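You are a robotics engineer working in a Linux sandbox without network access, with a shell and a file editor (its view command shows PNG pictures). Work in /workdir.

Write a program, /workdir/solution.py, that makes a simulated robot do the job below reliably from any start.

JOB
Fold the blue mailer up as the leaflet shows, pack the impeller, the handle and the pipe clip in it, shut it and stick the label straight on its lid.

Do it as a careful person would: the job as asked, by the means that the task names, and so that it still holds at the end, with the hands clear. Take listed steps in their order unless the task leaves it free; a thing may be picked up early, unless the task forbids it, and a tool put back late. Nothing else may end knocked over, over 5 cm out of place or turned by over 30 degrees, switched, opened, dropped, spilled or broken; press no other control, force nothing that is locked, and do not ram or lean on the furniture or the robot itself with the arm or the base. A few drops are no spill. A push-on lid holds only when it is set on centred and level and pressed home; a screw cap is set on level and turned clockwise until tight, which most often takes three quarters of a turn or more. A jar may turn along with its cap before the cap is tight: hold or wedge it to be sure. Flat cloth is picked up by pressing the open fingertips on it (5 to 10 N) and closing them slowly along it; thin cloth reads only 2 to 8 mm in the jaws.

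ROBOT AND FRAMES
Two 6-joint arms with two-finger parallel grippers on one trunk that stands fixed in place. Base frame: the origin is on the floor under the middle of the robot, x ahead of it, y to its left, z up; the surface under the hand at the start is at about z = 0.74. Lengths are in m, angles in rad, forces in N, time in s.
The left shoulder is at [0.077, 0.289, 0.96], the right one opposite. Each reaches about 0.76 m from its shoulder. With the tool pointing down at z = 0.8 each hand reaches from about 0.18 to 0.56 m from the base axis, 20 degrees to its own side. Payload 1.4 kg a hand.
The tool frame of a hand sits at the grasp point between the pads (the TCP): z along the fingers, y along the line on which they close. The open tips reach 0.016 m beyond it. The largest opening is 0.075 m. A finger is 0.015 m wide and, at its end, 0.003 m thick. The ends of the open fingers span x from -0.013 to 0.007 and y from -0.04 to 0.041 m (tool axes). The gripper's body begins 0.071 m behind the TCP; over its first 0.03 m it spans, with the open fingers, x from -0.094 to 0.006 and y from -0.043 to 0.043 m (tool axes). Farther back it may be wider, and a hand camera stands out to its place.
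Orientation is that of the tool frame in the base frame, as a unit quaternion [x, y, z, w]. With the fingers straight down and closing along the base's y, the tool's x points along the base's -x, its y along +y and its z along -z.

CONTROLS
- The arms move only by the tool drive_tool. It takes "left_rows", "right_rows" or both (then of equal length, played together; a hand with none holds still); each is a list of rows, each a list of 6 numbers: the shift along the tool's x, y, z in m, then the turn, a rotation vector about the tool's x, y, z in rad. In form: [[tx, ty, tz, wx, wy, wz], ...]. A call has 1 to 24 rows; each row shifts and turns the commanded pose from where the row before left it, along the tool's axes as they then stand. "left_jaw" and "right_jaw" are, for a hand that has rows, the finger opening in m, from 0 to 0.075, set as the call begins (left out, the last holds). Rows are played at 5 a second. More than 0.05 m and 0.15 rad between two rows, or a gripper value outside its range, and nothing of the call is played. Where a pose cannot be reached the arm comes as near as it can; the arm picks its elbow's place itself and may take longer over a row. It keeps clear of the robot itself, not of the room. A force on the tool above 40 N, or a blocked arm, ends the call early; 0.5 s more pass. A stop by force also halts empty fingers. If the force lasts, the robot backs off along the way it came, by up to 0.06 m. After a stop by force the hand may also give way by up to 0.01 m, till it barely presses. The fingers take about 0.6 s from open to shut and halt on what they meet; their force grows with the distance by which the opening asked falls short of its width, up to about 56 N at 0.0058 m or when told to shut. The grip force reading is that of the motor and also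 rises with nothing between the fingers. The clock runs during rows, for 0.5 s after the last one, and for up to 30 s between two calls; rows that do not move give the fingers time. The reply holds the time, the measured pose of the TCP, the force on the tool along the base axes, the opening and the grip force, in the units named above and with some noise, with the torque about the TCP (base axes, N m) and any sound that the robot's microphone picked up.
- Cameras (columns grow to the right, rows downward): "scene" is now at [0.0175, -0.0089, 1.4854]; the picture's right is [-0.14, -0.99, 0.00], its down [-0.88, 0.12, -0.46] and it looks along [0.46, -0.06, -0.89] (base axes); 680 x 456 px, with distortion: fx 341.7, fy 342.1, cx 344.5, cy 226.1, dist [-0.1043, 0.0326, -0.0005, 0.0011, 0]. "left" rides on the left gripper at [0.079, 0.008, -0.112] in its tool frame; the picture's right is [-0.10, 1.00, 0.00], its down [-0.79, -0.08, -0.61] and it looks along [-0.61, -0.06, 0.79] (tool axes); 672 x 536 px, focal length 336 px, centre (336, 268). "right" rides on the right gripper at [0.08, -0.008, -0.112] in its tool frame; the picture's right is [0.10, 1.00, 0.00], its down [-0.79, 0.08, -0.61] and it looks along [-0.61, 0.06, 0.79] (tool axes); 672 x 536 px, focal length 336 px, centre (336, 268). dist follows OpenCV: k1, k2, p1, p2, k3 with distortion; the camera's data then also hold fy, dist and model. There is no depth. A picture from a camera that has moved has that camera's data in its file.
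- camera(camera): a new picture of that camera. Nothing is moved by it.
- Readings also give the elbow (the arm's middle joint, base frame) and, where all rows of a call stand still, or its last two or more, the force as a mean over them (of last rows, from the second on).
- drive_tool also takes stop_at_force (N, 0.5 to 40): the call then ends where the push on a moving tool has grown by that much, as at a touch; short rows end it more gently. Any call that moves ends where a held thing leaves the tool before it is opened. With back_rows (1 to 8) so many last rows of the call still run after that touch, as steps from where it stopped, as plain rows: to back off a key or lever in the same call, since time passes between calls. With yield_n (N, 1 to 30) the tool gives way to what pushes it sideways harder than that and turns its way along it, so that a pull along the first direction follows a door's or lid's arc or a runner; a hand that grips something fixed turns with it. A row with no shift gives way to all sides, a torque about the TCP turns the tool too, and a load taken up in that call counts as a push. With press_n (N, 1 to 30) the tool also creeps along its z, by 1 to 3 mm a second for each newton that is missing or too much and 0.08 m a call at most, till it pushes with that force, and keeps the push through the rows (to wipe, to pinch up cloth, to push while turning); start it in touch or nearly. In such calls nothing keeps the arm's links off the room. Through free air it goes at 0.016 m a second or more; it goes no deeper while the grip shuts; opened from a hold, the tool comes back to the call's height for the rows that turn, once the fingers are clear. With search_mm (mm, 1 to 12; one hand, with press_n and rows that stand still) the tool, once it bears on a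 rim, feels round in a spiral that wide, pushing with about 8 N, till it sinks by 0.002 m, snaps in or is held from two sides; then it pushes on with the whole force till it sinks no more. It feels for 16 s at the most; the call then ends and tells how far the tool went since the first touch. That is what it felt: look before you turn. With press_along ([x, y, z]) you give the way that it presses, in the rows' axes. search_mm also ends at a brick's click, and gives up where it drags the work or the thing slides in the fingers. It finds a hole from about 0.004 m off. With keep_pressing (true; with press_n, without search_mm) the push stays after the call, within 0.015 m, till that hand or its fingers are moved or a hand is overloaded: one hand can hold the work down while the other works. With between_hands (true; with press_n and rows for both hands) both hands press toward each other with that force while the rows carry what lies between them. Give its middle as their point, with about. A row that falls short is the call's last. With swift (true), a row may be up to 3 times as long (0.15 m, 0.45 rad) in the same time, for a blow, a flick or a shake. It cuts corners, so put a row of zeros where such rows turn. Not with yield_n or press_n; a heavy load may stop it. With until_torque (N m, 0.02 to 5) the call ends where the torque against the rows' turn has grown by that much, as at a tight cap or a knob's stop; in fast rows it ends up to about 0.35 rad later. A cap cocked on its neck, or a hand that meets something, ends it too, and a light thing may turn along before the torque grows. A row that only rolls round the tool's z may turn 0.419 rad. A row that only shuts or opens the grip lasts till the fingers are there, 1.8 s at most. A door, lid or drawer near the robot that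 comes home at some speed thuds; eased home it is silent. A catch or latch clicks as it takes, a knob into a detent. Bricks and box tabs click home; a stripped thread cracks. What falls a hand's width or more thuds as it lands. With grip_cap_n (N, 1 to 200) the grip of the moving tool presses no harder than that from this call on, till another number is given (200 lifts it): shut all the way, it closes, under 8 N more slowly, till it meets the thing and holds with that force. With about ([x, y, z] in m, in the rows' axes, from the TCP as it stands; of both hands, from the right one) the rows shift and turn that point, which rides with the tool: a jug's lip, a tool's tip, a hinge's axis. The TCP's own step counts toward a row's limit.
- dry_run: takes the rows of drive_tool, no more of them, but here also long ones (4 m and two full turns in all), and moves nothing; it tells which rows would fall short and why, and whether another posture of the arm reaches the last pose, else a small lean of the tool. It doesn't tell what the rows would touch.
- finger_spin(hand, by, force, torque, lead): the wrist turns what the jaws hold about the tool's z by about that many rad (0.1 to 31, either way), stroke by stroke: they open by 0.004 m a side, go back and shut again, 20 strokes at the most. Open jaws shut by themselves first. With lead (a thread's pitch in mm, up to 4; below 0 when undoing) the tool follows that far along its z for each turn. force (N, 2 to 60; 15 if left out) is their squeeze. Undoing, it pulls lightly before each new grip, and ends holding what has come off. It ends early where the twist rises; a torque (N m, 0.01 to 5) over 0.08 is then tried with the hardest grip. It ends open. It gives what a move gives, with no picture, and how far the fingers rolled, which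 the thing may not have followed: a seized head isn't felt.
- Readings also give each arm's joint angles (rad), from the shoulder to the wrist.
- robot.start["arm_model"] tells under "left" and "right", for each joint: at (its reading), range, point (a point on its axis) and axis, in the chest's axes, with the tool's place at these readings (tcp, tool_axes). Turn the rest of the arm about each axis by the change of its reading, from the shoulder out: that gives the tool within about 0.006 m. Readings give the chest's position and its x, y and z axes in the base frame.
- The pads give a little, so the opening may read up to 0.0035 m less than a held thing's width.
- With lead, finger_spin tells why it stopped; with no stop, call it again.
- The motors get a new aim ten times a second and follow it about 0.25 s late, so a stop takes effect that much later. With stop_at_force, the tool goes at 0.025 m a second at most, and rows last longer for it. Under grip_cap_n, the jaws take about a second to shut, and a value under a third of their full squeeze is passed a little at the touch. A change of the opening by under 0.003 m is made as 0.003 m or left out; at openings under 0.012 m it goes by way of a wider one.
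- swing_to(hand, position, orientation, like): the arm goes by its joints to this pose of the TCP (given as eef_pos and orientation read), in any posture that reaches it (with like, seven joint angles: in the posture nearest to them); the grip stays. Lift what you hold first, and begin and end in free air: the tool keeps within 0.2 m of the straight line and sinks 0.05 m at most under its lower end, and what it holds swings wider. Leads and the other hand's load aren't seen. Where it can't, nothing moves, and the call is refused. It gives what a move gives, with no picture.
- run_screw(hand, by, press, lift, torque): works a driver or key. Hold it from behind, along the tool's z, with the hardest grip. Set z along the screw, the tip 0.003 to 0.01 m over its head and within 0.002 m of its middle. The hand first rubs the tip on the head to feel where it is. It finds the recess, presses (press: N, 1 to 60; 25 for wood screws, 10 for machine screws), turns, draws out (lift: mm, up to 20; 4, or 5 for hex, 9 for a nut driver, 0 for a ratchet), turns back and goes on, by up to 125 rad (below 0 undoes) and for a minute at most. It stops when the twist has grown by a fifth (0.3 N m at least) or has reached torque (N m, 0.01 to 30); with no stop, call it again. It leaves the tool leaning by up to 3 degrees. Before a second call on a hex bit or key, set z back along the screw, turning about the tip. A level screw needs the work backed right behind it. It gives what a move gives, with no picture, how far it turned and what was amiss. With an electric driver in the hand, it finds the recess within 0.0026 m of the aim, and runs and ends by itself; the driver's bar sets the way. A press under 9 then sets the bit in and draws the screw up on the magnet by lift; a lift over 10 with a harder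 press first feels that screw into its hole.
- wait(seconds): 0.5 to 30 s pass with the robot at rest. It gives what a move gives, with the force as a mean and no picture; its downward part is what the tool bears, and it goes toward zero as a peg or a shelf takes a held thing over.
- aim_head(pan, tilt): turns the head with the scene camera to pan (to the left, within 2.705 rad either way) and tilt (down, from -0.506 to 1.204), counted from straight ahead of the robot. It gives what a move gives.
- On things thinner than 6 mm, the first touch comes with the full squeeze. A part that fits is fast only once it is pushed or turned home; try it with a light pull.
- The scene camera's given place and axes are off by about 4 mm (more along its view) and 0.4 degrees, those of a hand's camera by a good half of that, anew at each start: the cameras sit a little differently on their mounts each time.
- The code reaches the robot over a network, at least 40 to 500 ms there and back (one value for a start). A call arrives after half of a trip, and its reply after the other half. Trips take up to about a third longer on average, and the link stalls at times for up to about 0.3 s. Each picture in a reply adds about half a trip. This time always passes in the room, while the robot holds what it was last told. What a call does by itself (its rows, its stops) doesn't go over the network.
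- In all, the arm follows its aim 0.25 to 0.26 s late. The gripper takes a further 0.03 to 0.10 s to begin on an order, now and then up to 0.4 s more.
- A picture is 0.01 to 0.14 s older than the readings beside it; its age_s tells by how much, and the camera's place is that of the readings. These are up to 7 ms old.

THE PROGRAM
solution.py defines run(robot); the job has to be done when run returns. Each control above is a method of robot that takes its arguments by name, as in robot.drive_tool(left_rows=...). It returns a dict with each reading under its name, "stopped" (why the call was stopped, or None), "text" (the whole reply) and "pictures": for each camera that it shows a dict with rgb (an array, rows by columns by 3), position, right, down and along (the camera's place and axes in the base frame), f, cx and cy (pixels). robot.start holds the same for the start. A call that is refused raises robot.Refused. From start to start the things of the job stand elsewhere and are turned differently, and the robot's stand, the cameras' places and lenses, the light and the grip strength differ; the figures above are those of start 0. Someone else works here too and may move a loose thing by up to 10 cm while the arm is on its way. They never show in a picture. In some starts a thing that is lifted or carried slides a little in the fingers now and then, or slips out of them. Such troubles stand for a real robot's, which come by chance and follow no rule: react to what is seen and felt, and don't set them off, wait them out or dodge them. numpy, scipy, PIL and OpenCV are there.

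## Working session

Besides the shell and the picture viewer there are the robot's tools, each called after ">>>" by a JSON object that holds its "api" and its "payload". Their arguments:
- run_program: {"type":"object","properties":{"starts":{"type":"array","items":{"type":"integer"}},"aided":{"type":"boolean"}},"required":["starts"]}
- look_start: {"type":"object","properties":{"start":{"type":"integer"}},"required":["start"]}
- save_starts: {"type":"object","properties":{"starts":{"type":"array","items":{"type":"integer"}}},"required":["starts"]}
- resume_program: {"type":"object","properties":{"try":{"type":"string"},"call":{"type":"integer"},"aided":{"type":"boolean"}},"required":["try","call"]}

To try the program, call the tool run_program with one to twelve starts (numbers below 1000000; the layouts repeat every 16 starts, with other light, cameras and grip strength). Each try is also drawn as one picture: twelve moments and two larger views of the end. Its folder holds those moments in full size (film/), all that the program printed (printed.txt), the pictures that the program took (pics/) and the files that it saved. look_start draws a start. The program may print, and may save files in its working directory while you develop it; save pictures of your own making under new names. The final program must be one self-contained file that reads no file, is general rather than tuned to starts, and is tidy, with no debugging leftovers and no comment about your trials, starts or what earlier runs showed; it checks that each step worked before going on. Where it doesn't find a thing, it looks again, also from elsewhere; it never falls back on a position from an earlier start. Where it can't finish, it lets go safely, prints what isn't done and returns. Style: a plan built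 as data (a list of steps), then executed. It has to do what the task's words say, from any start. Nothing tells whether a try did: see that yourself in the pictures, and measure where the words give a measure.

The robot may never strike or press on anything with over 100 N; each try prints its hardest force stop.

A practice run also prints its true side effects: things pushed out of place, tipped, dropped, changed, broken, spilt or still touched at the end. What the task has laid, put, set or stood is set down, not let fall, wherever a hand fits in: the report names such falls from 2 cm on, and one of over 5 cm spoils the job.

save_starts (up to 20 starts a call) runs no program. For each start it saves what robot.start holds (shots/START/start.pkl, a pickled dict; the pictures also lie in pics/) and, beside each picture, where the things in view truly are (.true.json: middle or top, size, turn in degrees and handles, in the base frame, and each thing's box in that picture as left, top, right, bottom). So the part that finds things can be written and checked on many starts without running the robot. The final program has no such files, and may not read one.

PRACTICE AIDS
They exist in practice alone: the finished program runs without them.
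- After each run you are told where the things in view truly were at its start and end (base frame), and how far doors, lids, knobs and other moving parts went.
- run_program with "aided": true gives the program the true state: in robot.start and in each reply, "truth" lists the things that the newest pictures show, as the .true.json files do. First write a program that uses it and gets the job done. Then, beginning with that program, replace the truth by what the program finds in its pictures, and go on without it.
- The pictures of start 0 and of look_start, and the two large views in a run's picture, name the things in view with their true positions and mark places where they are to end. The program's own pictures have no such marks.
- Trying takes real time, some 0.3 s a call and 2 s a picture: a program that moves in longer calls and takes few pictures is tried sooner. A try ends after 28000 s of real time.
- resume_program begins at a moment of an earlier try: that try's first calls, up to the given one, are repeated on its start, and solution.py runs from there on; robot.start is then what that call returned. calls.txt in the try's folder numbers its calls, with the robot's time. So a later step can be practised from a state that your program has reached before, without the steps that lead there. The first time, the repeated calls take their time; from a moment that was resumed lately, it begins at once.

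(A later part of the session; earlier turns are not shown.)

```bash
cd /workdir/src; cat e_rig.py f_fold.py
```

```text
# ---------------------------------------------------------------- the robot

class Rig:
    """The robot's controls in terms of true fingertip poses, and what is known of the scene."""

    def __init__(self, robot):
        self.robot = robot
        self.arms = {hand: Arm(hand, robot.start) for hand in HANDS}
        self.mailer = Tracker(self.arms)

    def call(self, control, **arguments):
        reply = getattr(self.robot, control)(**arguments)
        if "left_joint angles" in reply:
            for arm in self.arms.values():
                arm.read(reply)
        return reply

    def wait(self, seconds):
        self.call("wait", seconds=float(seconds))

    def picture(self, camera):
        view = View(camera, self.call("camera", camera=camera)["pictures"][camera])
        self.mailer.prepare(view)
        return view

    def look(self, camera):
        return self.mailer.fit(self.picture(camera))

    def measure(self, name, likely, low, high, *cameras):
        """A crease's angle in degrees, from the first of the cameras that sees its panel well."""
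        self.mailer.expect(name, likely, 10)
        for camera in cameras:
            if self.mailer.find(self.picture(camera), name, low, high) >= 8 and self.mailer.doubt(name) < 2:
                return self.mailer.angle(name)
        return None

    def spot(self, hand, x, y, z, *attitude):
        """A pose in the mailer's frame, with y counted toward the hand's own side."""
        return self.at(x, SIGN[hand] * y, z, aim(hand, *attitude))

    def at(self, x, y, z, axes):
        """A pose given in the mailer's frame, in millimetres."""
        return self.mailer.frame @ pose(np.array([x, y, z]) * MM, axes)

    def along(self, x, y, z):
        return self.mailer.frame[:3, :3] @ np.array([x, y, z], float)

    def where(self, hand):
        """The fingertips in the mailer's frame, in millimetres."""
        return carry(inverse(self.mailer.frame), self.arms[hand].tip[:3, 3]) / MM

    def play(self, commands, rest, options):
        """Send joint commands to the arms as rows, followed by rest rows that stand still."""
        rows = {hand: [] for hand in commands}
        for k in range(max(map(len, commands.values())) + rest):
            ends = {hand: (self.arms[hand].sent, qs[min(k, len(qs) - 1)]) for hand, qs in commands.items()}
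            steps = [self.arms[hand].step(*ends[hand]) for hand in ends]
            n = 1 + int(max(max(np.linalg.norm(s[:3]) / 0.045, np.linalg.norm(s[3:]) / 0.135) for s in steps))
            for hand, (a, b) in ends.items():
                qs = np.linspace(a, b, n + 1)
                rows[hand] += [self.arms[hand].step(*pair).tolist() for pair in zip(qs, qs[1:])]
                self.arms[hand].sent = b
        for k in range(0, len(rows[hand]), 24):
            reply = self.call("drive_tool", **{hand + "_rows": rows[hand][k:k + 24] for hand in rows}, **options)
            if reply["stopped"] or "out of reach" in reply["text"]:
                for hand in rows:
                    self.arms[hand].resync()
                kind = Slipped if "left the tool" in reply["text"] else Trouble
                raise kind(f"the move was cut short: {reply['stopped'] or 'out of reach'}")

    def move(self, hand, targets, force=(0, 0, 0), step=25, swing=6, jaw=None, settle=0, rest=2, **options):
        """Take the fingertips through the targets, step mm and swing degrees a row.

        force is the push of the fingertips (one, or one for each target); settle is how often a
        remaining miss is corrected."""
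        arm = self.arms[hand]
        targets = targets if isinstance(targets, list) else [targets]
        path, forces = [arm.goal], []
        for target, push in zip(targets, np.broadcast_to(force, (len(targets), 3))):
            piece = between(path[-1], target, step * MM, swing * DEG)
            path += piece
            forces += [push] * len(piece)
        if jaw is not None:
            options[hand + "_jaw"] = jaw * MM
        before = arm.q
        self.play({hand: arm.commands(path[1:], forces)}, rest, options)
        for _ in range(settle):
            if np.linalg.norm((arm.tip - path[-1])[:3, 3]) < 0.9 * MM:
                break
            arm.learn(before)
            before = arm.q
            self.play({hand: arm.commands(path[-1:], forces[-1:])}, 1, {})


# ---------------------------------------------------------------- folding

UP = np.array([0, 0, 1.0])
ELASTIC, KEPT = 13, 0.63
YIELD = {"front": 0.14, "back": 0.14, "lid": 0.13, "tuck": 0.12}


def settles(top):
    """The angle that a crease keeps after it was held at top degrees."""
    return max(0, KEPT * (top - ELASTIC))


def raised(target, mm):
    return pose(UP * mm * MM) @ target


def park(rig, hand):
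    rig.move(hand, pose((0.28, SIGN[hand] * 0.36, 0.97), aim(hand)), step=40, swing=8)


def hold(rig, hand, x, y, attitude, jaw=0, force=24, sighted=True):
    """Press the card to the table."""
    def place(z):
        return rig.spot(hand, x, y, z, *attitude)

    rig.move(hand, [place(130), place(45)], jaw=jaw)
    if sighted:
        rig.look(hand)
    rig.move(hand, place(10), settle=1)
    rig.move(hand, place(3), step=3, force=-4 * UP)
    rig.move(hand, place(3), force=-force * UP)
    rig.mailer.shaken(1.5, 0.5)
    rig.show("hold", hand)


def let_go(rig, hand, rise=100):
    here = rig.arms[hand].goal
    rig.move(hand, here, force=-4 * UP)
    rig.move(hand, raised(here, 12), step=4)
    rig.move(hand, raised(here, rise))
    rig.mailer.shaken(2, 0.7)


class Arc:
    """The way of a fingertip round a crease: x, y on the flat blank, off mm outside the card."""

    def __init__(self, rig, hand, name, x, y, off, attitude):
        self.rig, self.hand, self.name, self.attitude = rig, hand, name, attitude
        self.local = np.array([x, y, -off]) * MM
        panel = PANELS[name]
        self.out = np.cross(UP, panel.axis)
        self.radius = (self.local - panel.point) @ self.out
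        self.bias = np.zeros(3)

    def place(self, degrees, beyond=0):
        point = carry(self.rig.mailer.posed(self.name, degrees), self.local + self.out * beyond * MM)
        return pose(point + self.bias, self.rig.mailer.frame[:3, :3] @ aim(self.hand, *self.attitude(degrees)))

    def push(self, degrees, inward=0):
        axes = self.rig.mailer.posed(self.name, degrees)[:3, :3]
        torque = YIELD.get(self.name, 0.045) * np.clip(degrees / ELASTIC, 0, 1)
        return axes @ (UP * torque / self.radius - self.out * inward)

    def polar(self):
        """How far the fingertip is beyond its place (mm), and the crease's angle that it stands for."""
        tip = carry(inverse(self.rig.mailer.posed(self.name, 0)), self.rig.arms[self.hand].tip[:3, 3] - self.bias)
        tip -= PANELS[self.name].point
        angle = (np.arctan2(tip[2], tip @ self.out) - np.arctan2(self.local[2], self.radius)) / DEG
        return (np.hypot(tip[2], tip @ self.out) - np.hypot(self.local[2], self.radius)) / MM, (angle + 90) % 360 - 90

    def follow(self, start, top, inward=0, stride=22):
        """Push the panel round to top degrees, making up for the arm's give on the way."""
        shift, aimed, now = np.zeros(3), start, start
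        for _ in range(int((top - start) / stride) + 7):
            angles = np.linspace(aimed, min(top, now + np.clip(0.6 * (top - now), 5, stride)), 5)[1:]
            aimed = angles[-1]
            self.rig.move(self.hand, [pose(shift) @ self.place(a) for a in angles], step=6,
                          force=[self.push(a, inward) for a in angles])
            miss = (self.place(aimed) - self.rig.arms[self.hand].tip)[:3, 3]
            if inward:
                radial = self.rig.mailer.posed(self.name, aimed)[:3, :3] @ self.out
                miss -= radial * (miss @ radial)
            shift = np.clip(shift + 0.7 * miss, -0.025, 0.025)
            beyond, now = self.polar()
            self.rig.mailer.expect(self.name, now, 8)
            if VERBOSE: self.rig.call('camera',camera=self.hand); self.rig.show(f"   arc {aimed:.0f} now {now:.0f} b{beyond:.0f}", self.hand)
            if now > top - 1.5 or beyond < -12:
                break
        self.rig.show(f"  arc {aimed:.0f} now {now:.0f} b{beyond:.0f} shift{shift*1e3}", self.hand)
        return now

    def back_to(self, start, end):
        angles = np.linspace(start, end, 2 + int(abs(start - end) / 8))[1:]
        self.rig.mailer.expect(self.name, max(end, settles(start)), 8)
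        self.rig.move(self.hand, [self.place(a) for a in angles], step=10)


VERBOSE = 0


def prise(rig, hand, name, x, y, attitude, scoop, push, top=40):
    """Lift a flat flap by pressing on its edge, so that it stays a little off the table.

    It ends with the fingertip before the gap, in the attitude for going under the flap."""
    arc = Arc(rig, hand, name, x, y, 0, lambda degrees: attitude)
    under = Arc(rig, hand, name, x, y, 0, lambda degrees: scoop)
    for attempt in range(4):
        rig.move(hand, [raised(arc.place(0, 10), 70), raised(arc.place(0, 10), 20)], jaw=0, settle=1)
        rig.look(hand)
        rig.move(hand, raised(arc.place(0, 7), 5), settle=2)
        rig.move(hand, raised(arc.place(0, 7), -1), step=2, force=-2 * UP)
        ramp = np.linspace(0.15, 1, 7)
        rig.move(hand, [raised(arc.place(0, 7 - 9 * k), -1) for k in ramp],
                 force=[arc.push(0, push * k) - 2 * UP for k in ramp])
        arc.bias = (rig.arms[hand].tip - arc.place(0))[:3, 3] + UP * 1.5 * MM
        rig.show("edge", hand)
        reached = arc.follow(0, top, push, 12)
        arc.bias = np.zeros(3)
        rig.wait(2)
        rig.move(hand, [arc.place(reached - 3, 16), raised(under.place(0, 12), 25)], step=7, settle=1)
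        rig.mailer.shaken(2, 1)
        kept = rig.measure(name, settles(reached - 4), -2, 45, hand, "scene")
        if kept is not None and kept > 8:
            return
    raise Trouble(f"the {name} flap doesn't come off the table")


def set_crease(rig, arc, start, goal, spare, *cameras):
    """Overbend a crease, a little more each time, until it rests at goal degrees or up to spare less."""
    top = (goal - 2) / KEPT + ELASTIC
    for _ in range(5):
        reached = arc.follow(start, top)
        rig.wait(6)
        start = settles(reached) - 24
        arc.back_to(reached, start)
        rig.mailer.shaken(2, 1)
        kept = rig.measure(arc.name, settles(reached), start, 110, *cameras)
        if kept is None:
            kept = settles(reached)
        if kept > goal - spare:
            return
        top = min(172, reached + (goal - kept) / KEPT)
        start = min(start, kept - 8)
    raise Trouble(f"the {arc.name} springs back to {kept:.0f} degrees")


def lift_lid(rig, hand):
    """Get a finger behind the back wall, by way of the lid's wing."""
    s, wing = SIGN[hand], hand + " wing"
    prise(rig, hand, wing, 192, s * 135.7, (0, 18, 0), (0, 20, 55), 7)
    let_go(rig, OTHER[hand], 40)
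    hold(rig, OTHER[hand], -30, 10, (90, 12, -38))
    rig.look(hand)
    rig.move(hand, rig.spot(hand, 186, 146, 4, 0, 20, 55), settle=2)
    rig.move(hand, [rig.spot(hand, 186, y, z, 0, 20, 56) for y, z in ((115, 6), (95, 7), (82, 7))], step=5,
             force=[rig.along(0, -s * f, 0) for f in (0, 1, 2.5)])
    rig.show("root", hand)
    angles = np.array([10, 20, 32, 45])
    rig.move(hand, [rig.spot(hand, 56 + 130 * cos(1.1 * a), 80, 5 + 130 * sin(1.1 * a), 0, 20 - a / 5,
                             min(85, 57 + 1.2 * a)) for a in angles], step=5,
             force=[rig.along(-sin(a) * (0.5 + a / 30), -s * 2.5, cos(a) * (0.5 + a / 30)) for a in angles])
    rig.show("up", hand)
    rig.wait(3)
    rig.move(hand, [rig.spot(hand, 165, 86, 60, 0, 15, 84), rig.spot(hand, 165, 90, 36, 0, 15, 75)], step=6)
    rig.mailer.shaken(3, 1.5)
    rig.mailer.expect(wing, 24, 6)
    rig.mailer.expect("lid", 0, 2)
    kept = rig.measure("back", 20, 0, 40, "scene", hand)
    if kept is None or kept < 10:
        raise Trouble("the lid doesn't come off the table")
    rig.look(hand)
    rig.move(hand, rig.spot(hand, 155, 58, 32, 0, 12, 74), step=5)
    rig.move(hand, [rig.spot(hand, 140, 58, 52, 0, 10, 80), rig.spot(hand, 108, 58, 46, 0, 10, 78)], step=6,
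             force=[rig.along(-0.5, 0, 1), rig.along(-1.5, 0, 2)])


def raise_back(rig, hand):
    """Push the back wall upright and beyond, holding the blank outside the way of the lid."""
    def attitude(a):
        return np.interp(a, [50, 90], [0, 12]), np.interp(a, [30, 70], [10, 0]), np.interp(a, [45, 100, 150], [77, 68, 45])

    other, arc = OTHER[hand], Arc(rig, hand, "back", 170, SIGN[hand] * 52, 6, attitude)
    reached = arc.follow(40, 88, stride=30)
    arc.back_to(reached, 30)
    let_go(rig, other, 50)
    hold(rig, other, 10, 145, (0, 10, 25))
    set_crease(rig, arc, 40, 89, 4, "scene", hand)
    rig.move(hand, rig.spot(hand, 120, 180, 120, 0, 10, 65))
    rig.move(hand, rig.spot(hand, 20, 210, 190, 0, 10, 30))
    let_go(rig, other, 110)


def grip_place(hand, y, radius, lean):
    """The fingertips' pose on the flat front wall, for a grip from its free edge."""
    return pose(np.array([-56.5 - radius, SIGN[hand] * y, 0]) * MM, about("y", -90) @ aim(hand, 90, lean))


def swing_front(rig, hand, grip, start, end, press=3):
    """Turn the gripped front wall about its crease, the table bearing the base."""
    angles = np.linspace(start, end, 2 + int(abs(end - start) / 8))[1:]
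    rig.move(hand, [rig.mailer.posed("front", a) @ grip for a in angles], force=-press * UP, step=10)
    rig.mailer.expect("front", end, 3)


def raise_front(rig, hand):
    """Rock the blank back by its lid, take the front wall out of the air and fold it on the table."""
    other, back = OTHER[hand], rig.mailer.angle("back")
    lid = Arc(rig, other, "back", 222, SIGN[other] * 10, -5, lambda a: (35, 45, -20))
    grip = grip_place(hand, 45, 36, 32)
    fork = pose(rig.along(-12, 0, 15) * MM) @ rig.mailer.posed("front", 58) @ grip
    rig.move(other, [raised(lid.place(back + 24), 10), lid.place(back + 7)], settle=1)
    rig.move(hand, [pose(rig.along(-32, -SIGN[other] * 20, 50) * MM) @ fork, pose(rig.along(-32, 0, 12) * MM) @ fork], jaw=56, settle=1)
    rig.look(hand)
    rig.move(other, [lid.place(back - a, -a / 4) for a in (0, 10, 20, 30, 40)], step=7)
    rig.call("camera", camera=hand); rig.show("tipped", other)
    rig.move(hand, fork, step=8, settle=1)
    rig.call("camera", camera=hand); rig.show("fork", hand)
    rig.move(hand, fork, jaw=18)
    rig.move(other, [lid.place(back - a) for a in (30, 15, 0, -12)], step=12)
    rig.move(hand, fork, jaw=0, rest=4)
    rig.call("camera", camera=hand); rig.show("shut", hand)
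    rig.move(other, rig.spot(other, 40, 210, 200, 0, 10, 30))
    rig.move(hand, rig.mailer.posed("front", 58) @ grip, force=-3 * UP, step=5)
    rig.call("camera", camera=hand); rig.show("down", hand)
    swing_front(rig, hand, grip, 58, 102)
    rig.wait(5)
    rig.call("camera", camera="scene"); rig.show("over", hand)
    swing_front(rig, hand, grip, 102, 60, 1)
    rig.move(hand, rig.arms[hand].goal, jaw=30, rest=3)
    rig.mailer.shaken(10, 4)
    rig.mailer.expect("back", back - 10, 6)
    rig.measure("front", 55, 35, 80, "scene", hand)


def hold_front(rig, hand, y=25, lean=35):
    """Take the front wall by its faces and hold it upright on the table."""
    grip, start = grip_place(hand, y, 38, lean), max(58, rig.mailer.angle("front"))

    def place(back):
        return rig.mailer.posed("front", start) @ grip @ pose((0, 0, -back * MM))

    rig.move(hand, place(55), jaw=40, settle=1)
    rig.look(hand)
    rig.move(hand, place(0), step=10, settle=1)
    rig.move(hand, place(0), jaw=0, rest=4)
    swing_front(rig, hand, grip, start, 90, 4)
    rig.mailer.shaken(4, 2)
    rig.mailer.expect("front", 90, 3)
    rig.look(hand)
    rig.look("scene")
    rig.show("held", hand)


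def fold_ear(rig, hand, wall):
    """Swing an ear into the box and on, until it rests along the side."""
    def attitude(b):
        if wall == "front":
            return np.interp(b, [0, 30], [75, 90]), 50, np.interp(b, [0, 30, 125, 150], [-12, 0, 0, 8])
        return np.interp(b, [30, 100], [0, -25]), np.interp(b, [30, 100], [7, 0]), np.interp(b, [30, 100], [54, 60])

    arc = Arc(rig, hand, f"{hand} {wall} ear", -92 if wall == "front" else 74, SIGN[hand] * 125, 6, attitude)
    x, z = (-76, 38) if wall == "front" else (84, 20)
    rig.mailer.expect(arc.name, 0, 4)
    rig.move(hand, [rig.spot(hand, x, 165, z + up, *attitude(0)) for up in (80, 15)], jaw=0, settle=1)
    rig.look(hand)
    rig.move(hand, rig.spot(hand, x, 124, z, *attitude(0)), step=10, settle=1)
    if wall == "back":
        rig.mailer.expect("back", 80, 8)
    set_crease(rig, arc, -10, 87, 7, hand, "scene")
    rig.move(hand, [raised(arc.place(55, 30), 10), raised(arc.place(55, 45), 60)])


def right_back(rig, hand):
    """Tip the back wall forward as far as its ears allow, so that it stays upright."""
    arc = Arc(rig, hand, "back", 150, SIGN[hand] * 60, 6, lambda a: (0, 10, 68))
    start = min(rig.mailer.angle("back"), 72) - 14
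    rig.move(hand, [pose(rig.along(0, SIGN[hand] * 110, 20) * MM) @ arc.place(start), arc.place(start)], jaw=0)
    arc.follow(start, 96)
    rig.wait(2)
    arc.back_to(96, 66)
    rig.move(hand, pose(rig.along(0, SIGN[hand] * 120, 0) * MM) @ arc.place(66))
    rig.mailer.expect("back", 85, 5)


def astride(rig, hand, y, z, jaw, side):
    """The pose that has the outer of the two fingertips at y, z beside the box."""
    place = rig.spot(hand, -4, y, z, 0, 36, side)
    return place @ pose((0, -SIGN[hand] * jaw / 2 * MM, 0))


def squeeze_wall(rig, hand):
    """With the outer finger backing the outer wall, bring the inner wall down and against it."""
    for z, jaw, side, press in ((54, 52, 22, 2), (44, 48, 10, 3), (34, 46, 2, 3), (32, 32, 0, 1), (30, 19, 0, 0), (30, 9, 0, 0)):
        for _ in range(3):
            try:
                rig.move(hand, astride(rig, hand, 91, z, jaw, side), jaw=jaw, step=6, force=-press * UP, settle=int(jaw == 46))
                break
            except Slipped:
                continue
        rig.call("camera", camera=hand); rig.show(f"squeeze {jaw}", hand)
    rig.wait(3)


def leave_wall(rig, hand):
    rig.move(hand, astride(rig, hand, 104, 36, 50, 5), jaw=50, step=6)
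    rig.move(hand, [astride(rig, hand, y, z, 75, side) for y, z, side in ((115, 56, 25), (145, 56, 50), (185, 90, 55))],
             jaw=75, step=12)
    rig.call("camera", camera=hand); rig.show(f"left", hand)


def curl_wall(rig, hand):
    """Raise a side's outer wall and roll its inner wall over the ears."""
    s, other, inner = SIGN[hand], OTHER[hand], hand + " inner"
    held, frame = rig.arms[other].goal, rig.mailer.frame

    def rolled(degrees):
        return frame @ pivot(np.array([0, -s * 0.137, 0]), (s * degrees * DEG, 0, 0)) @ inverse(frame) @ held

    def finger(total, jaw, lean, side):
        """The pose that has the inner finger on the inner wall, at total degrees from flat."""
        curl = max(0, total - 90) / 2
        point = carry(rig.mailer.posed(inner, curl, curl, min(90, total)), np.array([-4, s * 203, -3]) * MM)
        axes = rig.mailer.frame[:3, :3] @ aim(hand, 0, lean, side)
        return pose(point + axes[:, 1] * s * (jaw / 2 + 2) * MM, axes)

    rig.move(hand, rig.spot(hand, 0, 250, 50, 0, 15, 64), jaw=0, settle=1)
    rig.look(hand)
    rig.move(other, [rolled(6), rolled(12), rolled(18)], force=-2 * UP, swing=3)
    rig.move(hand, rig.spot(hand, 0, 185, 46, 0, 15, 64), step=12)
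    rig.move(other, [rolled(12), rolled(6), held], force=-4 * UP, swing=3)
    rig.mailer.shaken(3, 1)
    rig.move(hand, [finger(a, 0, lean, side) for a, lean, side in ((35, 15, 64), (50, 20, 64), (70, 30, 60), (88, 36, 55))],
             step=9, force=rig.along(0, -s * 0.7, 0.5))
    rig.call("camera", camera=hand); rig.show("up", hand)
    rig.move(hand, finger(100, 60, 36, 52), jaw=60, step=10)
    rig.move(hand, [finger(130, 60, 36, 45), finger(158, 60, 36, 36)], step=6, force=rig.along(0, -s * 1.5, -1))
    squeeze_wall(rig, hand)
    leave_wall(rig, hand)


def lock_wall(rig, hand):
    rig.move(hand, astride(rig, hand, 185, 75, 75, 58), jaw=75, settle=1)
    rig.move(hand, [astride(rig, hand, y, z, 75, side) for y, z, side in ((145, 42, 58), (115, 54, 45), (93, 56, 30))], step=8,
             force=rig.along(0, -SIGN[hand], 0))
    rig.call("camera", camera=hand); rig.show(f"astride", hand)
    squeeze_wall(rig, hand)
    leave_wall(rig, hand)
```

```bash
cd /workdir/src; cat x/x4.py x/com.py z_dev.py mk.py mock.py sh.py
```

```text
def seed(rig):
    rig.call('camera',camera='scene'); rig.reseed()
def off(rig):
    for n,a in (('left front ear',89),('left back ear',92),('back',69)): rig.mailer.expect(n,a,1.5)
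    rig.move('left',rig.spot('left',-20,170,110,90,40,0))
DEV=[(init,),(slide,0.425,0.02,1),(hold,'right',135,10,(60,30,0)),(lift_lid,'left'),(raise_back,'left'),(raise_front,'right'),(hold_front,'right'),(fold_ear,'left','back'),(fold_ear,'left','front'),(curl_wall,'left'),(right_back,'left'),(lock_wall,'left'),(stop,)]
def init(rig):
    rig.reseed(True)
    for h in HANDS: park(rig,h)
    rig.look('scene')
def both(rig,targets,forces,n,jaw=None):
    rig.play({h:rig.arms[h].commands(targets[h],[np.array(forces[h],float)]*len(targets[h])) for h in targets},2,{})
def slide(rig,x,y,yaw,pts=((0,125),(0,-125))):
    F0=rig.mailer.x[:3].copy(); F1=np.array([x,y,yaw*DEG]); P=dict(zip(HANDS,pts)); R={h:aim(h,75,12,0) for h in HANDS}
    def at(h,t,z=3):
        f=F0+(F1-F0)*t; return pose(carry(pose((*f[:2],TABLE),turn((0,0,f[2]))),np.array([*P[h],z])*MM),R[h])
    for h in HANDS:
        rig.move(h,[at(h,0,120),at(h,0,50)],jaw=0); rig.look(h); rig.move(h,at(h,0,10),settle=1); rig.move(h,at(h,0),step=3,force=(0,0,-8))
    n=int(max(np.linalg.norm((at(h,1)-at(h,0))[:3,3]) for h in HANDS)/0.008)+2
    pull={h:np.r_[3*(at(h,1)-at(h,0))[:2,3]/np.linalg.norm((at(h,1)-at(h,0))[:2,3]),-8] for h in HANDS}
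    start={h:(rig.arms[h].tip-at(h,0))[:3,3]*(1,1,0) for h in HANDS}; rig.show('start',*HANDS)
    both(rig,{h:[pose(start[h])@at(h,t) for t in np.linspace(0,1,n)[1:]] for h in HANDS},pull,n); rig.show('slid',*HANDS)
    shift=dict(start)
    for _ in range(1):
        err={h:((at(h,1)-rig.arms[h].tip)[:3,3]+start[h])*(1,1,0) for h in HANDS}; shift={h:shift[h]+err[h] for h in HANDS}
        both(rig,{h:[pose(shift[h])@at(h,1)] for h in HANDS},pull,1); rig.show(f'slid',*HANDS)
    rig.mailer.x[:3]=F0+0.85*(F1-F0); rig.mailer.shaken(12,3)
    both(rig,{h:[rig.arms[h].tip] for h in HANDS},{h:(0,0,-3) for h in HANDS},1)
    both(rig,{h:[pose((0,0,z))@rig.arms[h].goal for z in(0.005,0.015,0.04,0.07,0.11,0.15)] for h in HANDS},{h:(0,0,0) for h in HANDS},1)
    for h in HANDS: park(rig,h)
    rig.look('scene'); rig.show('placed')
# ---- dev harness
import pickle, traceback, zlib, base64, time
np.set_printoptions(precision=1, suppress=True, linewidth=200)
TN={'front wall':'front','back wall':'back','lid':'lid','tuck flap':'tuck'}
for _s in HANDS: TN.update({f'{_s} outer wall':f'{_s} outer',f'{_s} wall top':f'{_s} top',f'{_s} inner wall':f'{_s} inner',f'{_s} front ear':f'{_s} front ear',f'{_s} back ear':f'{_s} back ear',f'{_s} lid wing':f'{_s} wing'})
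def short(n): return ''.join(w[0] for w in n.split()) if ' ' in n else n
class DevRig(Rig):
    seed=False
    def __init__(s,robot):
        super().__init__(robot); s.truth={}; s.n=0; s.t=0; s.fresh={}; s.note(robot.start)
    def note(s,r):
        s.t=r.get('t',s.t)
        if r.get('truth'): s.fresh={}
        for t in r.get('truth',[]):
            s.truth[t['name']]=t
            if t['name'][12:] in TN and 'now' in t: s.fresh[TN[t['name'][12:]]]=t['now']
        x=[l for l in r['text'].split('\n') if not l.startswith(('left_','right_','chest','head','t:','taken')) and 'joints allow' not in l]
        if x or r['stopped']: print('  !!',s.n,r['stopped'],str(x)[:250])
    def call(s,control,**a):
        r=super().call(control,**a); s.n+=1; s.note(r)
        if control=='camera': s.pic=r['pictures'][a['camera']]
        return r
    def state(rig): return dict(arms={h:rig.arms[h].__dict__ for h in HANDS},mailer={n:v for n,v in rig.mailer.__dict__.items() if n!='arms'},rig={n:v for n,v in rig.__dict__.items() if n not in('robot','pic','arms','mailer')})
    def reseed(s,pos=False):
        m=s.truth['blue mailer']; k=s.mailer
        d=np.r_[m['centre'][:2],(m['yaw']+90)*DEG]-k.x[:3]
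        if pos or np.abs(d[:2]).max()>0.012 or abs(d[2])>3*DEG: k.x[:3]+=d; k.shaken(4,1.5)
        for n,a in s.fresh.items(): k.expect(n,a,1.5)
    def picture(s,c):
        if s.seed: s.reseed()
        v=super().picture(c); s.view=None
        pickle.dump((c,s.pic,s.state(),s.fresh),open(f'look{s.n:03d}.pkl','wb'))
        return v
    def look(s,c):
        t0=s.arms[c].tip if c in HANDS else None; f0=s.mailer.frame
        i,ok=super().look(c)
        if t0 is not None and (ok.sum()<0.75*len(i) or np.linalg.norm(((inverse(s.mailer.frame)@s.arms[c].tip)-(inverse(f0)@t0))[:3,3])>0.005): print(f'  look{s.n} {c} {ok.sum()}/{len(i)} d',((inverse(s.mailer.frame)@s.arms[c].tip)-(inverse(f0)@t0))[:3,3]*1000)
        return i,ok
    def measure(s,name,likely,*a):
        r=super().measure(name,likely,*a); s.show(f"  measure {name} likely {likely:.0f} -> {'None' if r is None else '%.1f+-%.1f'%(r,s.mailer.doubt(name))} true {s.fresh.get(name,'?')} est({s.mailer.x[0]*1e3:.0f},{s.mailer.x[1]*1e3:.0f},{s.mailer.x[2]/DEG:.0f})"); return r
    def show(s,tag,*hs):
        o=f'{tag} #{s.n} '
        for h in hs: o+=f"{h[0]}:{s.where(h)} F{np.round(s.arms[h].force@s.mailer.frame[:3,:3]).astype(int)} j{s.arms[h].jaw*1000:.0f} "
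        m=s.truth.get('blue mailer')
        if m: o+=f"box({m['centre'][0]*1000:.0f},{m['centre'][1]*1000:.0f},{m['yaw']+90:.0f}{',t%d'%m['tilt'] if m['tilt'] else ''}) "+' '.join(f'{short(n)}={a:.0f}' for n,a in sorted(s.fresh.items()) if abs(a)>1.5)
        print(o)
def restore(st,robot=None):
    rig=DevRig.__new__(DevRig); rig.robot=robot
    rig.arms={h:Arm.__new__(Arm) for h in HANDS}; rig.mailer=Tracker.__new__(Tracker)
    for h in HANDS: rig.arms[h].__dict__.update(st['arms'][h])
    rig.mailer.__dict__.update(st['mailer'],arms=rig.arms); rig.__dict__.update(st['rig'])
    rig.mailer.seen_at={h:v if type(v) is tuple else (v,rig.arms[h].load) for h,v in rig.mailer.seen_at.items()}; return rig
def run(robot):
    k0=0
    if RESUME:
        k0,st=pickle.loads(zlib.decompress(base64.b64decode(RESUME))); rig=restore(st,robot)
    else: rig=DevRig(robot)
    if type(robot).__name__=='Mock': robot.attach(rig)
    try:
        for k,(f,*a) in list(enumerate(DEV))[k0:]:
            print('==',k,f.__name__,*a,f'@{rig.n} t={rig.t}')
            rig.stage=k; pickle.dump((k,rig.state()),open(f'ck{k}.pkl','wb'))
            if f is stop: break
            f(rig,*a)
    except Exception as e: print('EXC',repr(e),[(f.name,f.lineno) for f in traceback.extract_tb(e.__traceback__)][1:])
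def stop(rig): pass
#!/usr/bin/env python3
"mk.py exp.py [run stage]: build a dev solution, optionally resuming at a stage of an earlier run"
import sys,glob,zlib,base64,pickle,os,py_compile
os.chdir('/workdir/src'); s=''.join(open(f).read() for f in sorted(glob.glob('[a-y]_*.py')))+open('z_dev.py').read()+open('x/com.py').read()+open(sys.argv[1]).read()
r='None'
if len(sys.argv)>2:
    d=glob.glob(f'../runs/{int(sys.argv[2]):03d}_*')[0]; b=open(f'{d}/ck{sys.argv[3]}.pkl','rb').read(); r=repr(base64.b64encode(zlib.compress(b)))
    print('resume',os.path.basename(d),pickle.loads(b)[1]['rig']['n'])
open('../solution.py','w').write(s+f'\nRESUME={r}\n'); py_compile.compile('../solution.py',doraise=True)
"kinematic stand-in for the robot: catches exceptions, unreachable poses and keep-clear hits. usage: mock.py start"
import sys,os,pickle,json,glob,io,contextlib
sys.path[:0]=['/workdir','/workdir/dev']; os.chdir('/workdir/dev'); import geo
os.makedirs('/tmp/mock',exist_ok=True); os.chdir('/tmp/mock')
import solution as S, numpy as np
import g2; os.chdir('/tmp/mock')
S.Tracker.find=lambda t,v,n,lo,hi:(t.expect(n,t.angle(n),0.5),99)[1]
class Mock:
    class Refused(Exception): pass
    def __init__(s,n):
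        s.start=pickle.load(open(f'/workdir/shots/{n}/start.pkl','rb')); t={}
        for f in glob.glob(f'/workdir/shots/{n}/pics/*.true.json'):
            j=json.load(open(f)); t.update({x['name']:x for x in(j if isinstance(j,list) else j['things'])})
        s.start['truth']=list(t.values()); s.said=set()
        s.X={h:S.inverse(S.Arm(h,s.start).chain(S.Arm(h,s.start).q)[0])@S.View(h,s.start['pictures'][h]).told for h in S.HANDS}
    def attach(s,rig):
        s.rig=rig; rig.seed=False; s.q={h:a.q for h,a in rig.arms.items()}; s.jaw={h:a.jaw for h,a in rig.arms.items()}
        cm=S.Arm.commands
        def commands(arm,path,forces):
            q=arm.wanted; out=cm(arm,path,forces); o=rig.arms[S.OTHER[arm.hand]]; B=geo.full(o.hand,o.goal,o.wanted,o.jaw)
            for M,qc in list(zip(path,out))[::2]+[(path[-1],out[-1])]:
                C=geo.full(arm.hand,arm.chain(qc)[0]@S.TIP,qc,arm.jaw); Bc=geo.full(o.hand,o.chain(o.sent)[0]@S.TIP,o.sent,o.jaw)
                q=arm.solve(M,q); A=geo.full(arm.hand,M,q,arm.jaw); l=geo.hand(arm.hand,arm.jaw)[1]; n=len(l)
                fr=rig.mailer.poses; hc=g2.handclear(arm.hand,M,s.jaw[arm.hand] if s.nj is None else s.nj,fr); hc.pop('plate'); hc.pop('table'); hc.update({'L'+k:d.min() for k,d in g2.pd(fr,A[n:]).items()})
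                for k,v,lim in(*[(k,v,0.003) for k,v in hc.items()],('cplate',geo.plate(C[:n,:3]).min(),0.010),('clink',(geo.plate(C[n:,:3])-C[n:,3]).min(),0.018),('carm',geo.armarm(C[::2],Bc[::2]),0.015),('plate',geo.plate(A[:n,:3]).min(),0.008),('arm',geo.armarm(A[::2],B[::2]),0.015),('table',A[:n][l>1,2].min()-0.74,0.008),('joint',geo.margin(arm.hand,q)/10,0.007)):
                    if v<lim: s.warn(rig,arm.hand,k,v,M)
            return out
        S.Arm.commands=commands; mv=S.Rig.move
        def move(r,h,*a,**k):
            s.nj=k['jaw']/1000 if k.get('jaw') is not None else None; return mv(r,h,*a,**k)
        S.Rig.move=move
    nj=None; W={}
    def warn(s,rig,h,k,v,M):
        key=(rig.stage,h,k); p=S.carry(S.inverse(rig.mailer.frame),M[:3,3])*1e3; w=s.W.setdefault(key,[9,None,rig.n,rig.n]); w[3]=rig.n
        if v<w[0]: w[:2]=v,p
    def reply(s):
        r=dict(stopped=None,text='',t=0)
        for h,a in s.rig.arms.items():
            q=np.zeros(7); q[S.JOINTS]=s.q[h]; r.update({h+'_joint angles':q,h+'_eef_pos':a.chain(s.q[h])[0][:3,3],h+'_force':[0,0,0],h+'_gripper_width':s.jaw[h],h+'_grasp_force':0})
        return r
    def drive_tool(s,**k):
        for h in S.HANDS:
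            if h+'_rows' in k:
                R=np.array(k[h+'_rows']); assert len(R)<=24 and np.linalg.norm(R[:,:3],axis=1).max()<0.05 and np.linalg.norm(R[:,3:],axis=1).max()<0.15
                s.q[h]=s.rig.arms[h].wanted; s.jaw[h]=k.get(h+'_jaw',s.jaw[h])
        return s.reply()
    def wait(s,seconds): return s.reply()
    def aim_head(s,pan,tilt): return s.reply()
    def camera(s,camera):
        p=dict(s.start['pictures'][camera]); p['rgb']=p['rgb']*0+120
        if camera in S.HANDS:
            M=s.rig.arms[camera].chain(s.q[camera])[0]@s.X[camera]; p.update(position=M[:3,3],right=M[:3,0],down=M[:3,1],along=M[:3,2])
        return dict(stopped=None,text='',pictures={camera:p})
o=io.StringIO()
with contextlib.redirect_stdout(o): S.run(Mock(int(sys.argv[1])))
for l in o.getvalue().split('\n'):
    if l.startswith('EXC') or len(sys.argv)>2: print(l)
    elif l.startswith('=='):
        k=int(l.split()[1]); w=[f"{h[0]}:{n} {v[0]*1e3:.0f}@{v[2]}-{v[3]}({v[1][0]:.0f},{v[1][1]:.0f},{v[1][2]:.0f})" for (st,h,n),v in Mock.W.items() if st==k]
        print(l.split(' t=')[0][:50],*w)
#!/usr/bin/env python3
"sh.py run cols scale n...: montage of looks with the model's outline as it was before (red) and after (green) a refit"
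import sys,glob,pickle,cv2,numpy as np
sys.path.insert(0,'/workdir'); import solution as S
d=glob.glob(f'/workdir/runs/{int(sys.argv[1]):03d}_*')[0]; cols=int(sys.argv[2]); sc=float(sys.argv[3]); ims=[]
for n in sys.argv[4:]:
    plain=n.endswith('p'); n=int(n.rstrip('p')); c,pic,st,fresh=pickle.load(open(f'{d}/look{n:03d}.pkl','rb')); k=S.restore(st).mailer
    v=S.View(c,pic); k.prepare(v); im=cv2.resize(np.asarray(pic['rgb'])[:,:,::-1],None,fx=sc,fy=sc,interpolation=cv2.INTER_AREA if sc<1 else cv2.INTER_CUBIC)
    if not plain:
        for p in k.outline(v)[2]: cv2.circle(im,tuple(map(int,(p+0.5)*sc)),0,(0,0,255),-1)
        k.fit(v)
        for p in k.outline(v)[2]: cv2.circle(im,tuple(map(int,(p+0.5)*sc)),1,(0,255,0),-1)
    if c!='scene': im=im[::-1,::-1].copy()
    elif 0: pass
    cv2.putText(im,f'{n} {c}',(3,14),0,0.5,(0,255,255),1); ims.append(im)
H=max(i.shape[0] for i in ims);W=max(i.shape[1] for i in ims)
g=np.zeros((H*((len(ims)+cols-1)//cols),W*cols,3),np.uint8)
for k,i in enumerate(ims): g[k//cols*H:k//cols*H+i.shape[0],k%cols*W:k%cols*W+i.shape[1]]=i
cv2.imwrite('/tmp/m.png',g)
```

>>> {"api": "resume_program", "payload": {"try": "048_start11", "call": 194, "aided": true}}

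```text
start 11: the program ran to its end; ended at 485 s after 60 calls; force stops 0; side effects: wp mailer front is still touched; picture: runs/049_start11/film.png
truly, at the start (base frame, m): blue mailer middle [0.256, 0.042, 0.741], turned -98.0 degrees; impeller middle [0.341, 0.363, 0.748], turned -130.0 degrees; blue mailer inside top [0.26, 0.042, 0.743], turned -98.0 degrees; handle middle [0.527, 0.298, 0.748], turned 97.0 degrees; pipe clip middle [0.423, 0.427, 0.748], turned 170.0 degrees; label middle [0.232, -0.3, 0.815], turned -119.0 degrees; label feeder middle [0.264, -0.319, 0.777], turned -119.0 degrees; blue mailer right lid wing middle [0.419, -0.084, 0.741], turned to 0.0 degrees (shut 90.0, open 0.0); blue mailer right inner wall middle [0.228, -0.152, 0.741], turned to 0.0 degrees (shut 90.0, open 0.0); blue mailer right back ear middle [0.329, -0.079, 0.741], turned to 0.0 degrees (shut 90.0, open 0.0); blue mailer right wall top middle [0.234, -0.116, 0.741], turned to 0.0 degrees (shut 90.0, open 0.0); blue mailer right outer wall middle [0.239, -0.079, 0.741], turned to -0.0 degrees (shut 90.0, open 0.0); blue mailer lid middle [0.434, 0.017, 0.741], turned to -0.0 degrees (shut 90.0, open 0.0); blue mailer tuck flap middle [0.518, 0.006, 0.741], turned to -0.0 degrees (shut 90.0, open 0.0); blue mailer back wall middle [0.346, 0.03, 0.741], turned to -0.0 degrees (shut 90.0, open 0.0); blue mailer left inner wall middle [0.283, 0.237, 0.741], turned to 0.0 degrees (shut 90.0, open 0.0)
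truly, at the end (base frame, m): blue mailer middle [0.397, 0.019, 0.742], turned -97.0 degrees; impeller middle [0.341, 0.363, 0.748], turned -130.0 degrees; blue mailer inside top [0.401, 0.019, 0.743], turned -97.0 degrees; handle middle [0.527, 0.298, 0.748], turned 97.0 degrees; pipe clip middle [0.423, 0.427, 0.748], turned 170.0 degrees; label middle [0.232, -0.3, 0.815], turned -119.0 degrees; blue mailer front wall middle [0.341, 0.026, 0.776], turned to 90.1 degrees (shut 90.0, open 0.0); blue mailer right front ear middle [0.328, -0.083, 0.774], turned to 1.1 degrees (shut 90.0, open 0.0); blue mailer left wall top middle [0.413, 0.151, 0.797], turned to 32.1 degrees (shut 90.0, open 0.0); blue mailer left inner wall middle [0.41, 0.122, 0.817], turned to 69.5 degrees (shut 90.0, open 0.0); blue mailer left lid wing middle [0.468, 0.112, 0.865], turned to 15.7 degrees (shut 90.0, open 0.0); blue mailer right outer wall middle [0.382, -0.102, 0.742], turned to 0.5 degrees (shut 90.0, open 0.0); blue mailer left outer wall middle [0.41, 0.129, 0.768], turned to 49.6 degrees (shut 90.0, open 0.0); blue mailer back wall middle [0.456, 0.012, 0.776], turned to 84.3 degrees (shut 90.0, open 0.0); blue mailer left front ear middle [0.376, 0.108, 0.775], turned to 89.2 degrees (shut 90.0, open 0.0); blue mailer left back ear middle [0.442, 0.101, 0.777], turned to 86.2 degrees (shut 90.0, open 0.0)
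truly, parts that move: blue mailer right lid wing turns from 90 (shut) to 0 (open) degrees: 0 at the start, 0 to 0 on the way, 0 at the end; blue mailer right inner wall turns from 90 (shut) to 0 (open) degrees: 0 at the start, 0 to 0 on the way, 0 at the end; blue mailer right back ear turns from 90 (shut) to 0 (open) degrees: 0 at the start, -5.3 to 0 on the way, -5.3 at the end; blue mailer right wall top turns from 90 (shut) to 0 (open) degrees: 0 at the start, 0 to 9 on the way, 1.2 at the end; blue mailer right outer wall turns from 90 (shut) to 0 (open) degrees: -0 at the start, -0 to 2.7 on the way, 0.5 at the end; blue mailer lid turns from 90 (shut) to 0 (open) degrees: -0 at the start, -0 to 8.5 on the way, 3.8 at the end; blue mailer tuck flap turns from 90 (shut) to 0 (open) degrees: -0 at the start, -0 to -0 on the way, -0 at the end; blue mailer back wall turns from 90 (shut) to 0 (open) degrees: -0 at the start, -0 to 88.6 on the way, 84.3 at the end
== 9 curl_wall left @194 t=379.1
up #201 l:[ -2.4  96.8 118.2] F[ 3  2 -2] j0 box(395,16,-8,t1) back=69 front=91 lbe=92 lfe=89 li=5 lo=81 lt=6 lw=22
squeeze 52 #205 l:[-0.  65.9 67.8] F[-5  3  4] j52 box(395,16,-8) back=70 front=91 lbe=100 lfe=90 li=28 lo=90 lt=64 lw=22
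squeeze 48 #207 l:[ 1.  61.6 53.7] F[-3  2  3] j48 box(395,16,-8) back=69 front=91 lbe=94 lfe=90 li=69 lo=89 lt=51 lw=22
squeeze 46 #210 l:[ 2.  63.5 39. ] F[1 0 6] j45 box(395,17,-8) back=69 front=91 lbe=89 lfe=90 li=96 lo=89 lt=41 lw=22
squeeze 32 #212 l:[ 2.  67.  38.1] F[-1  1  8] j35 box(395,17,-7) back=69 front=91 lbe=89 lfe=90 li=110 lo=89 lt=34 lw=22
squeeze 19 #214 l:[ 2.8 69.7 39.4] F[ 2 -2  2] j29 box(395,17,-7) back=69 front=91 lbe=89 lfe=90 li=115 lo=90 lt=34 lw=22
squeeze 9 #216 l:[ 2.8 70.7 39.6] F[ 2 -4  0] j28 box(395,17,-8) back=69 front=91 lbe=89 lfe=90 li=114 lo=90 lt=36 lw=22
left #220 l:[ -5.7 162.4 122.8] F[ 0  0 -2] j75 box(395,18,-7) back=69 front=91 lbe=84 lfe=89 li=67 lo=50 lt=32 lw=22
== 10 right_back left @220 t=424.2
  arc 96 now 94 b1 shift[-15.6  -7.4  -1. ] #229 l:[56.  62.2 96.2] F[ 8  5 -1] j0 box(394,19,-7,t2) back=88 front=92 lbe=85 li=68 lo=49 lt=32 lw=11 lid=8
== 11 lock_wall left @232 t=452.2
astride #236 l:[-2.6 62.7 75.4] F[ 0  2 -3] j75 box(394,19,-7) back=84 front=91 lbe=88 lfe=89 li=67 lo=78 lt=32 lw=16 lid=5
squeeze 52 #238 l:[-9.3 71.3 57.1] F[-2  2  3] j52 box(394,19,-7) back=85 front=91 lbe=91 lfe=89 li=80 lo=78 lt=38 lw=16
  !! 239 stopped in row 5 (left hand): the held thing left the tool; the commanded pose is now the measured one ['stopped in row 5 (left hand): the held thing left the tool; the commanded pose is now the measured one']
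squeeze 48 #241 l:[-6.4 63.8 50.1] F[-4  2 10] j48 box(394,19,-7) back=89 front=91 lbe=114 lfe=90 li=95 lo=90 lt=26 lw=15 lid=4
squeeze 46 #244 l:[-12.6  71.9  25.7] F[ 2 -2 -1] j45 box(395,19,-7) back=85 front=91 lbe=89 lfe=89 li=105 lo=88 lt=48 lw=16
squeeze 32 #246 l:[-10.9  75.6  25.7] F[ 1 -1  1] j32 box(396,21,-7) back=85 front=90 lbe=89 lfe=90 li=110 lo=89 lt=49 lw=16
squeeze 19 #248 l:[-8.8 78.3 25.9] F[ 2 -3 -1] j19 box(397,20,-7) back=84 front=90 lbe=90 lfe=90 li=117 lo=90 lt=52 lw=16
squeeze 9 #250 l:[-8.3 81.9 25.8] F[ 2 -4  0] j9 box(397,19,-7) back=84 front=90 lbe=90 lfe=90 li=121 lo=90 lt=58 lw=16
left #254 l:[ -1.5 164.  123.4] F[ 1 -2 -4] j75 box(397,19,-7) back=84 front=90 lbe=86 lfe=89 li=70 lo=50 lt=32 lw=16
== 12 stop @254 t=484.7
```

```bash
cd /workdir/runs/049_start11; ls pics | tail -20; cd /workdir; python3 - <<'E'
import cv2,glob,numpy as np
fs=sorted(glob.glob('runs/049_start11/pics/*left.png'))[-9:]
print(fs)
ims=[cv2.resize(cv2.imread(f)[::-1,::-1],None,fx=0.7,fy=0.7) for f in fs]
H,W=ims[0].shape[:2]; g=np.zeros((H*3,W*3,3),np.uint8)
for k,i in enumerate(ims): g[k//3*H:k//3*H+H,k%3*W:k%3*W+W]=i
cv2.imwrite('/tmp/m.png',g)
E
```

```text
266_left.json
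266_left.png
270_left.json
270_left.png
288_left.json
288_left.png
290_left.json
290_left.png
293_left.json
293_left.png
296_left.json
296_left.png
298_left.json
298_left.png
300_left.json
300_left.png
302_left.json
302_left.png
307_left.json
307_left.png
['runs/049_start11/pics/270_left.png', 'runs/049_start11/pics/288_left.png', 'runs/049_start11/pics/290_left.png', 'runs/049_start11/pics/293_left.png', 'runs/049_start11/pics/296_left.png', 'runs/049_start11/pics/298_left.png', 'runs/049_start11/pics/300_left.png', 'runs/049_start11/pics/302_left.png', 'runs/049_start11/pics/307_left.png']
```

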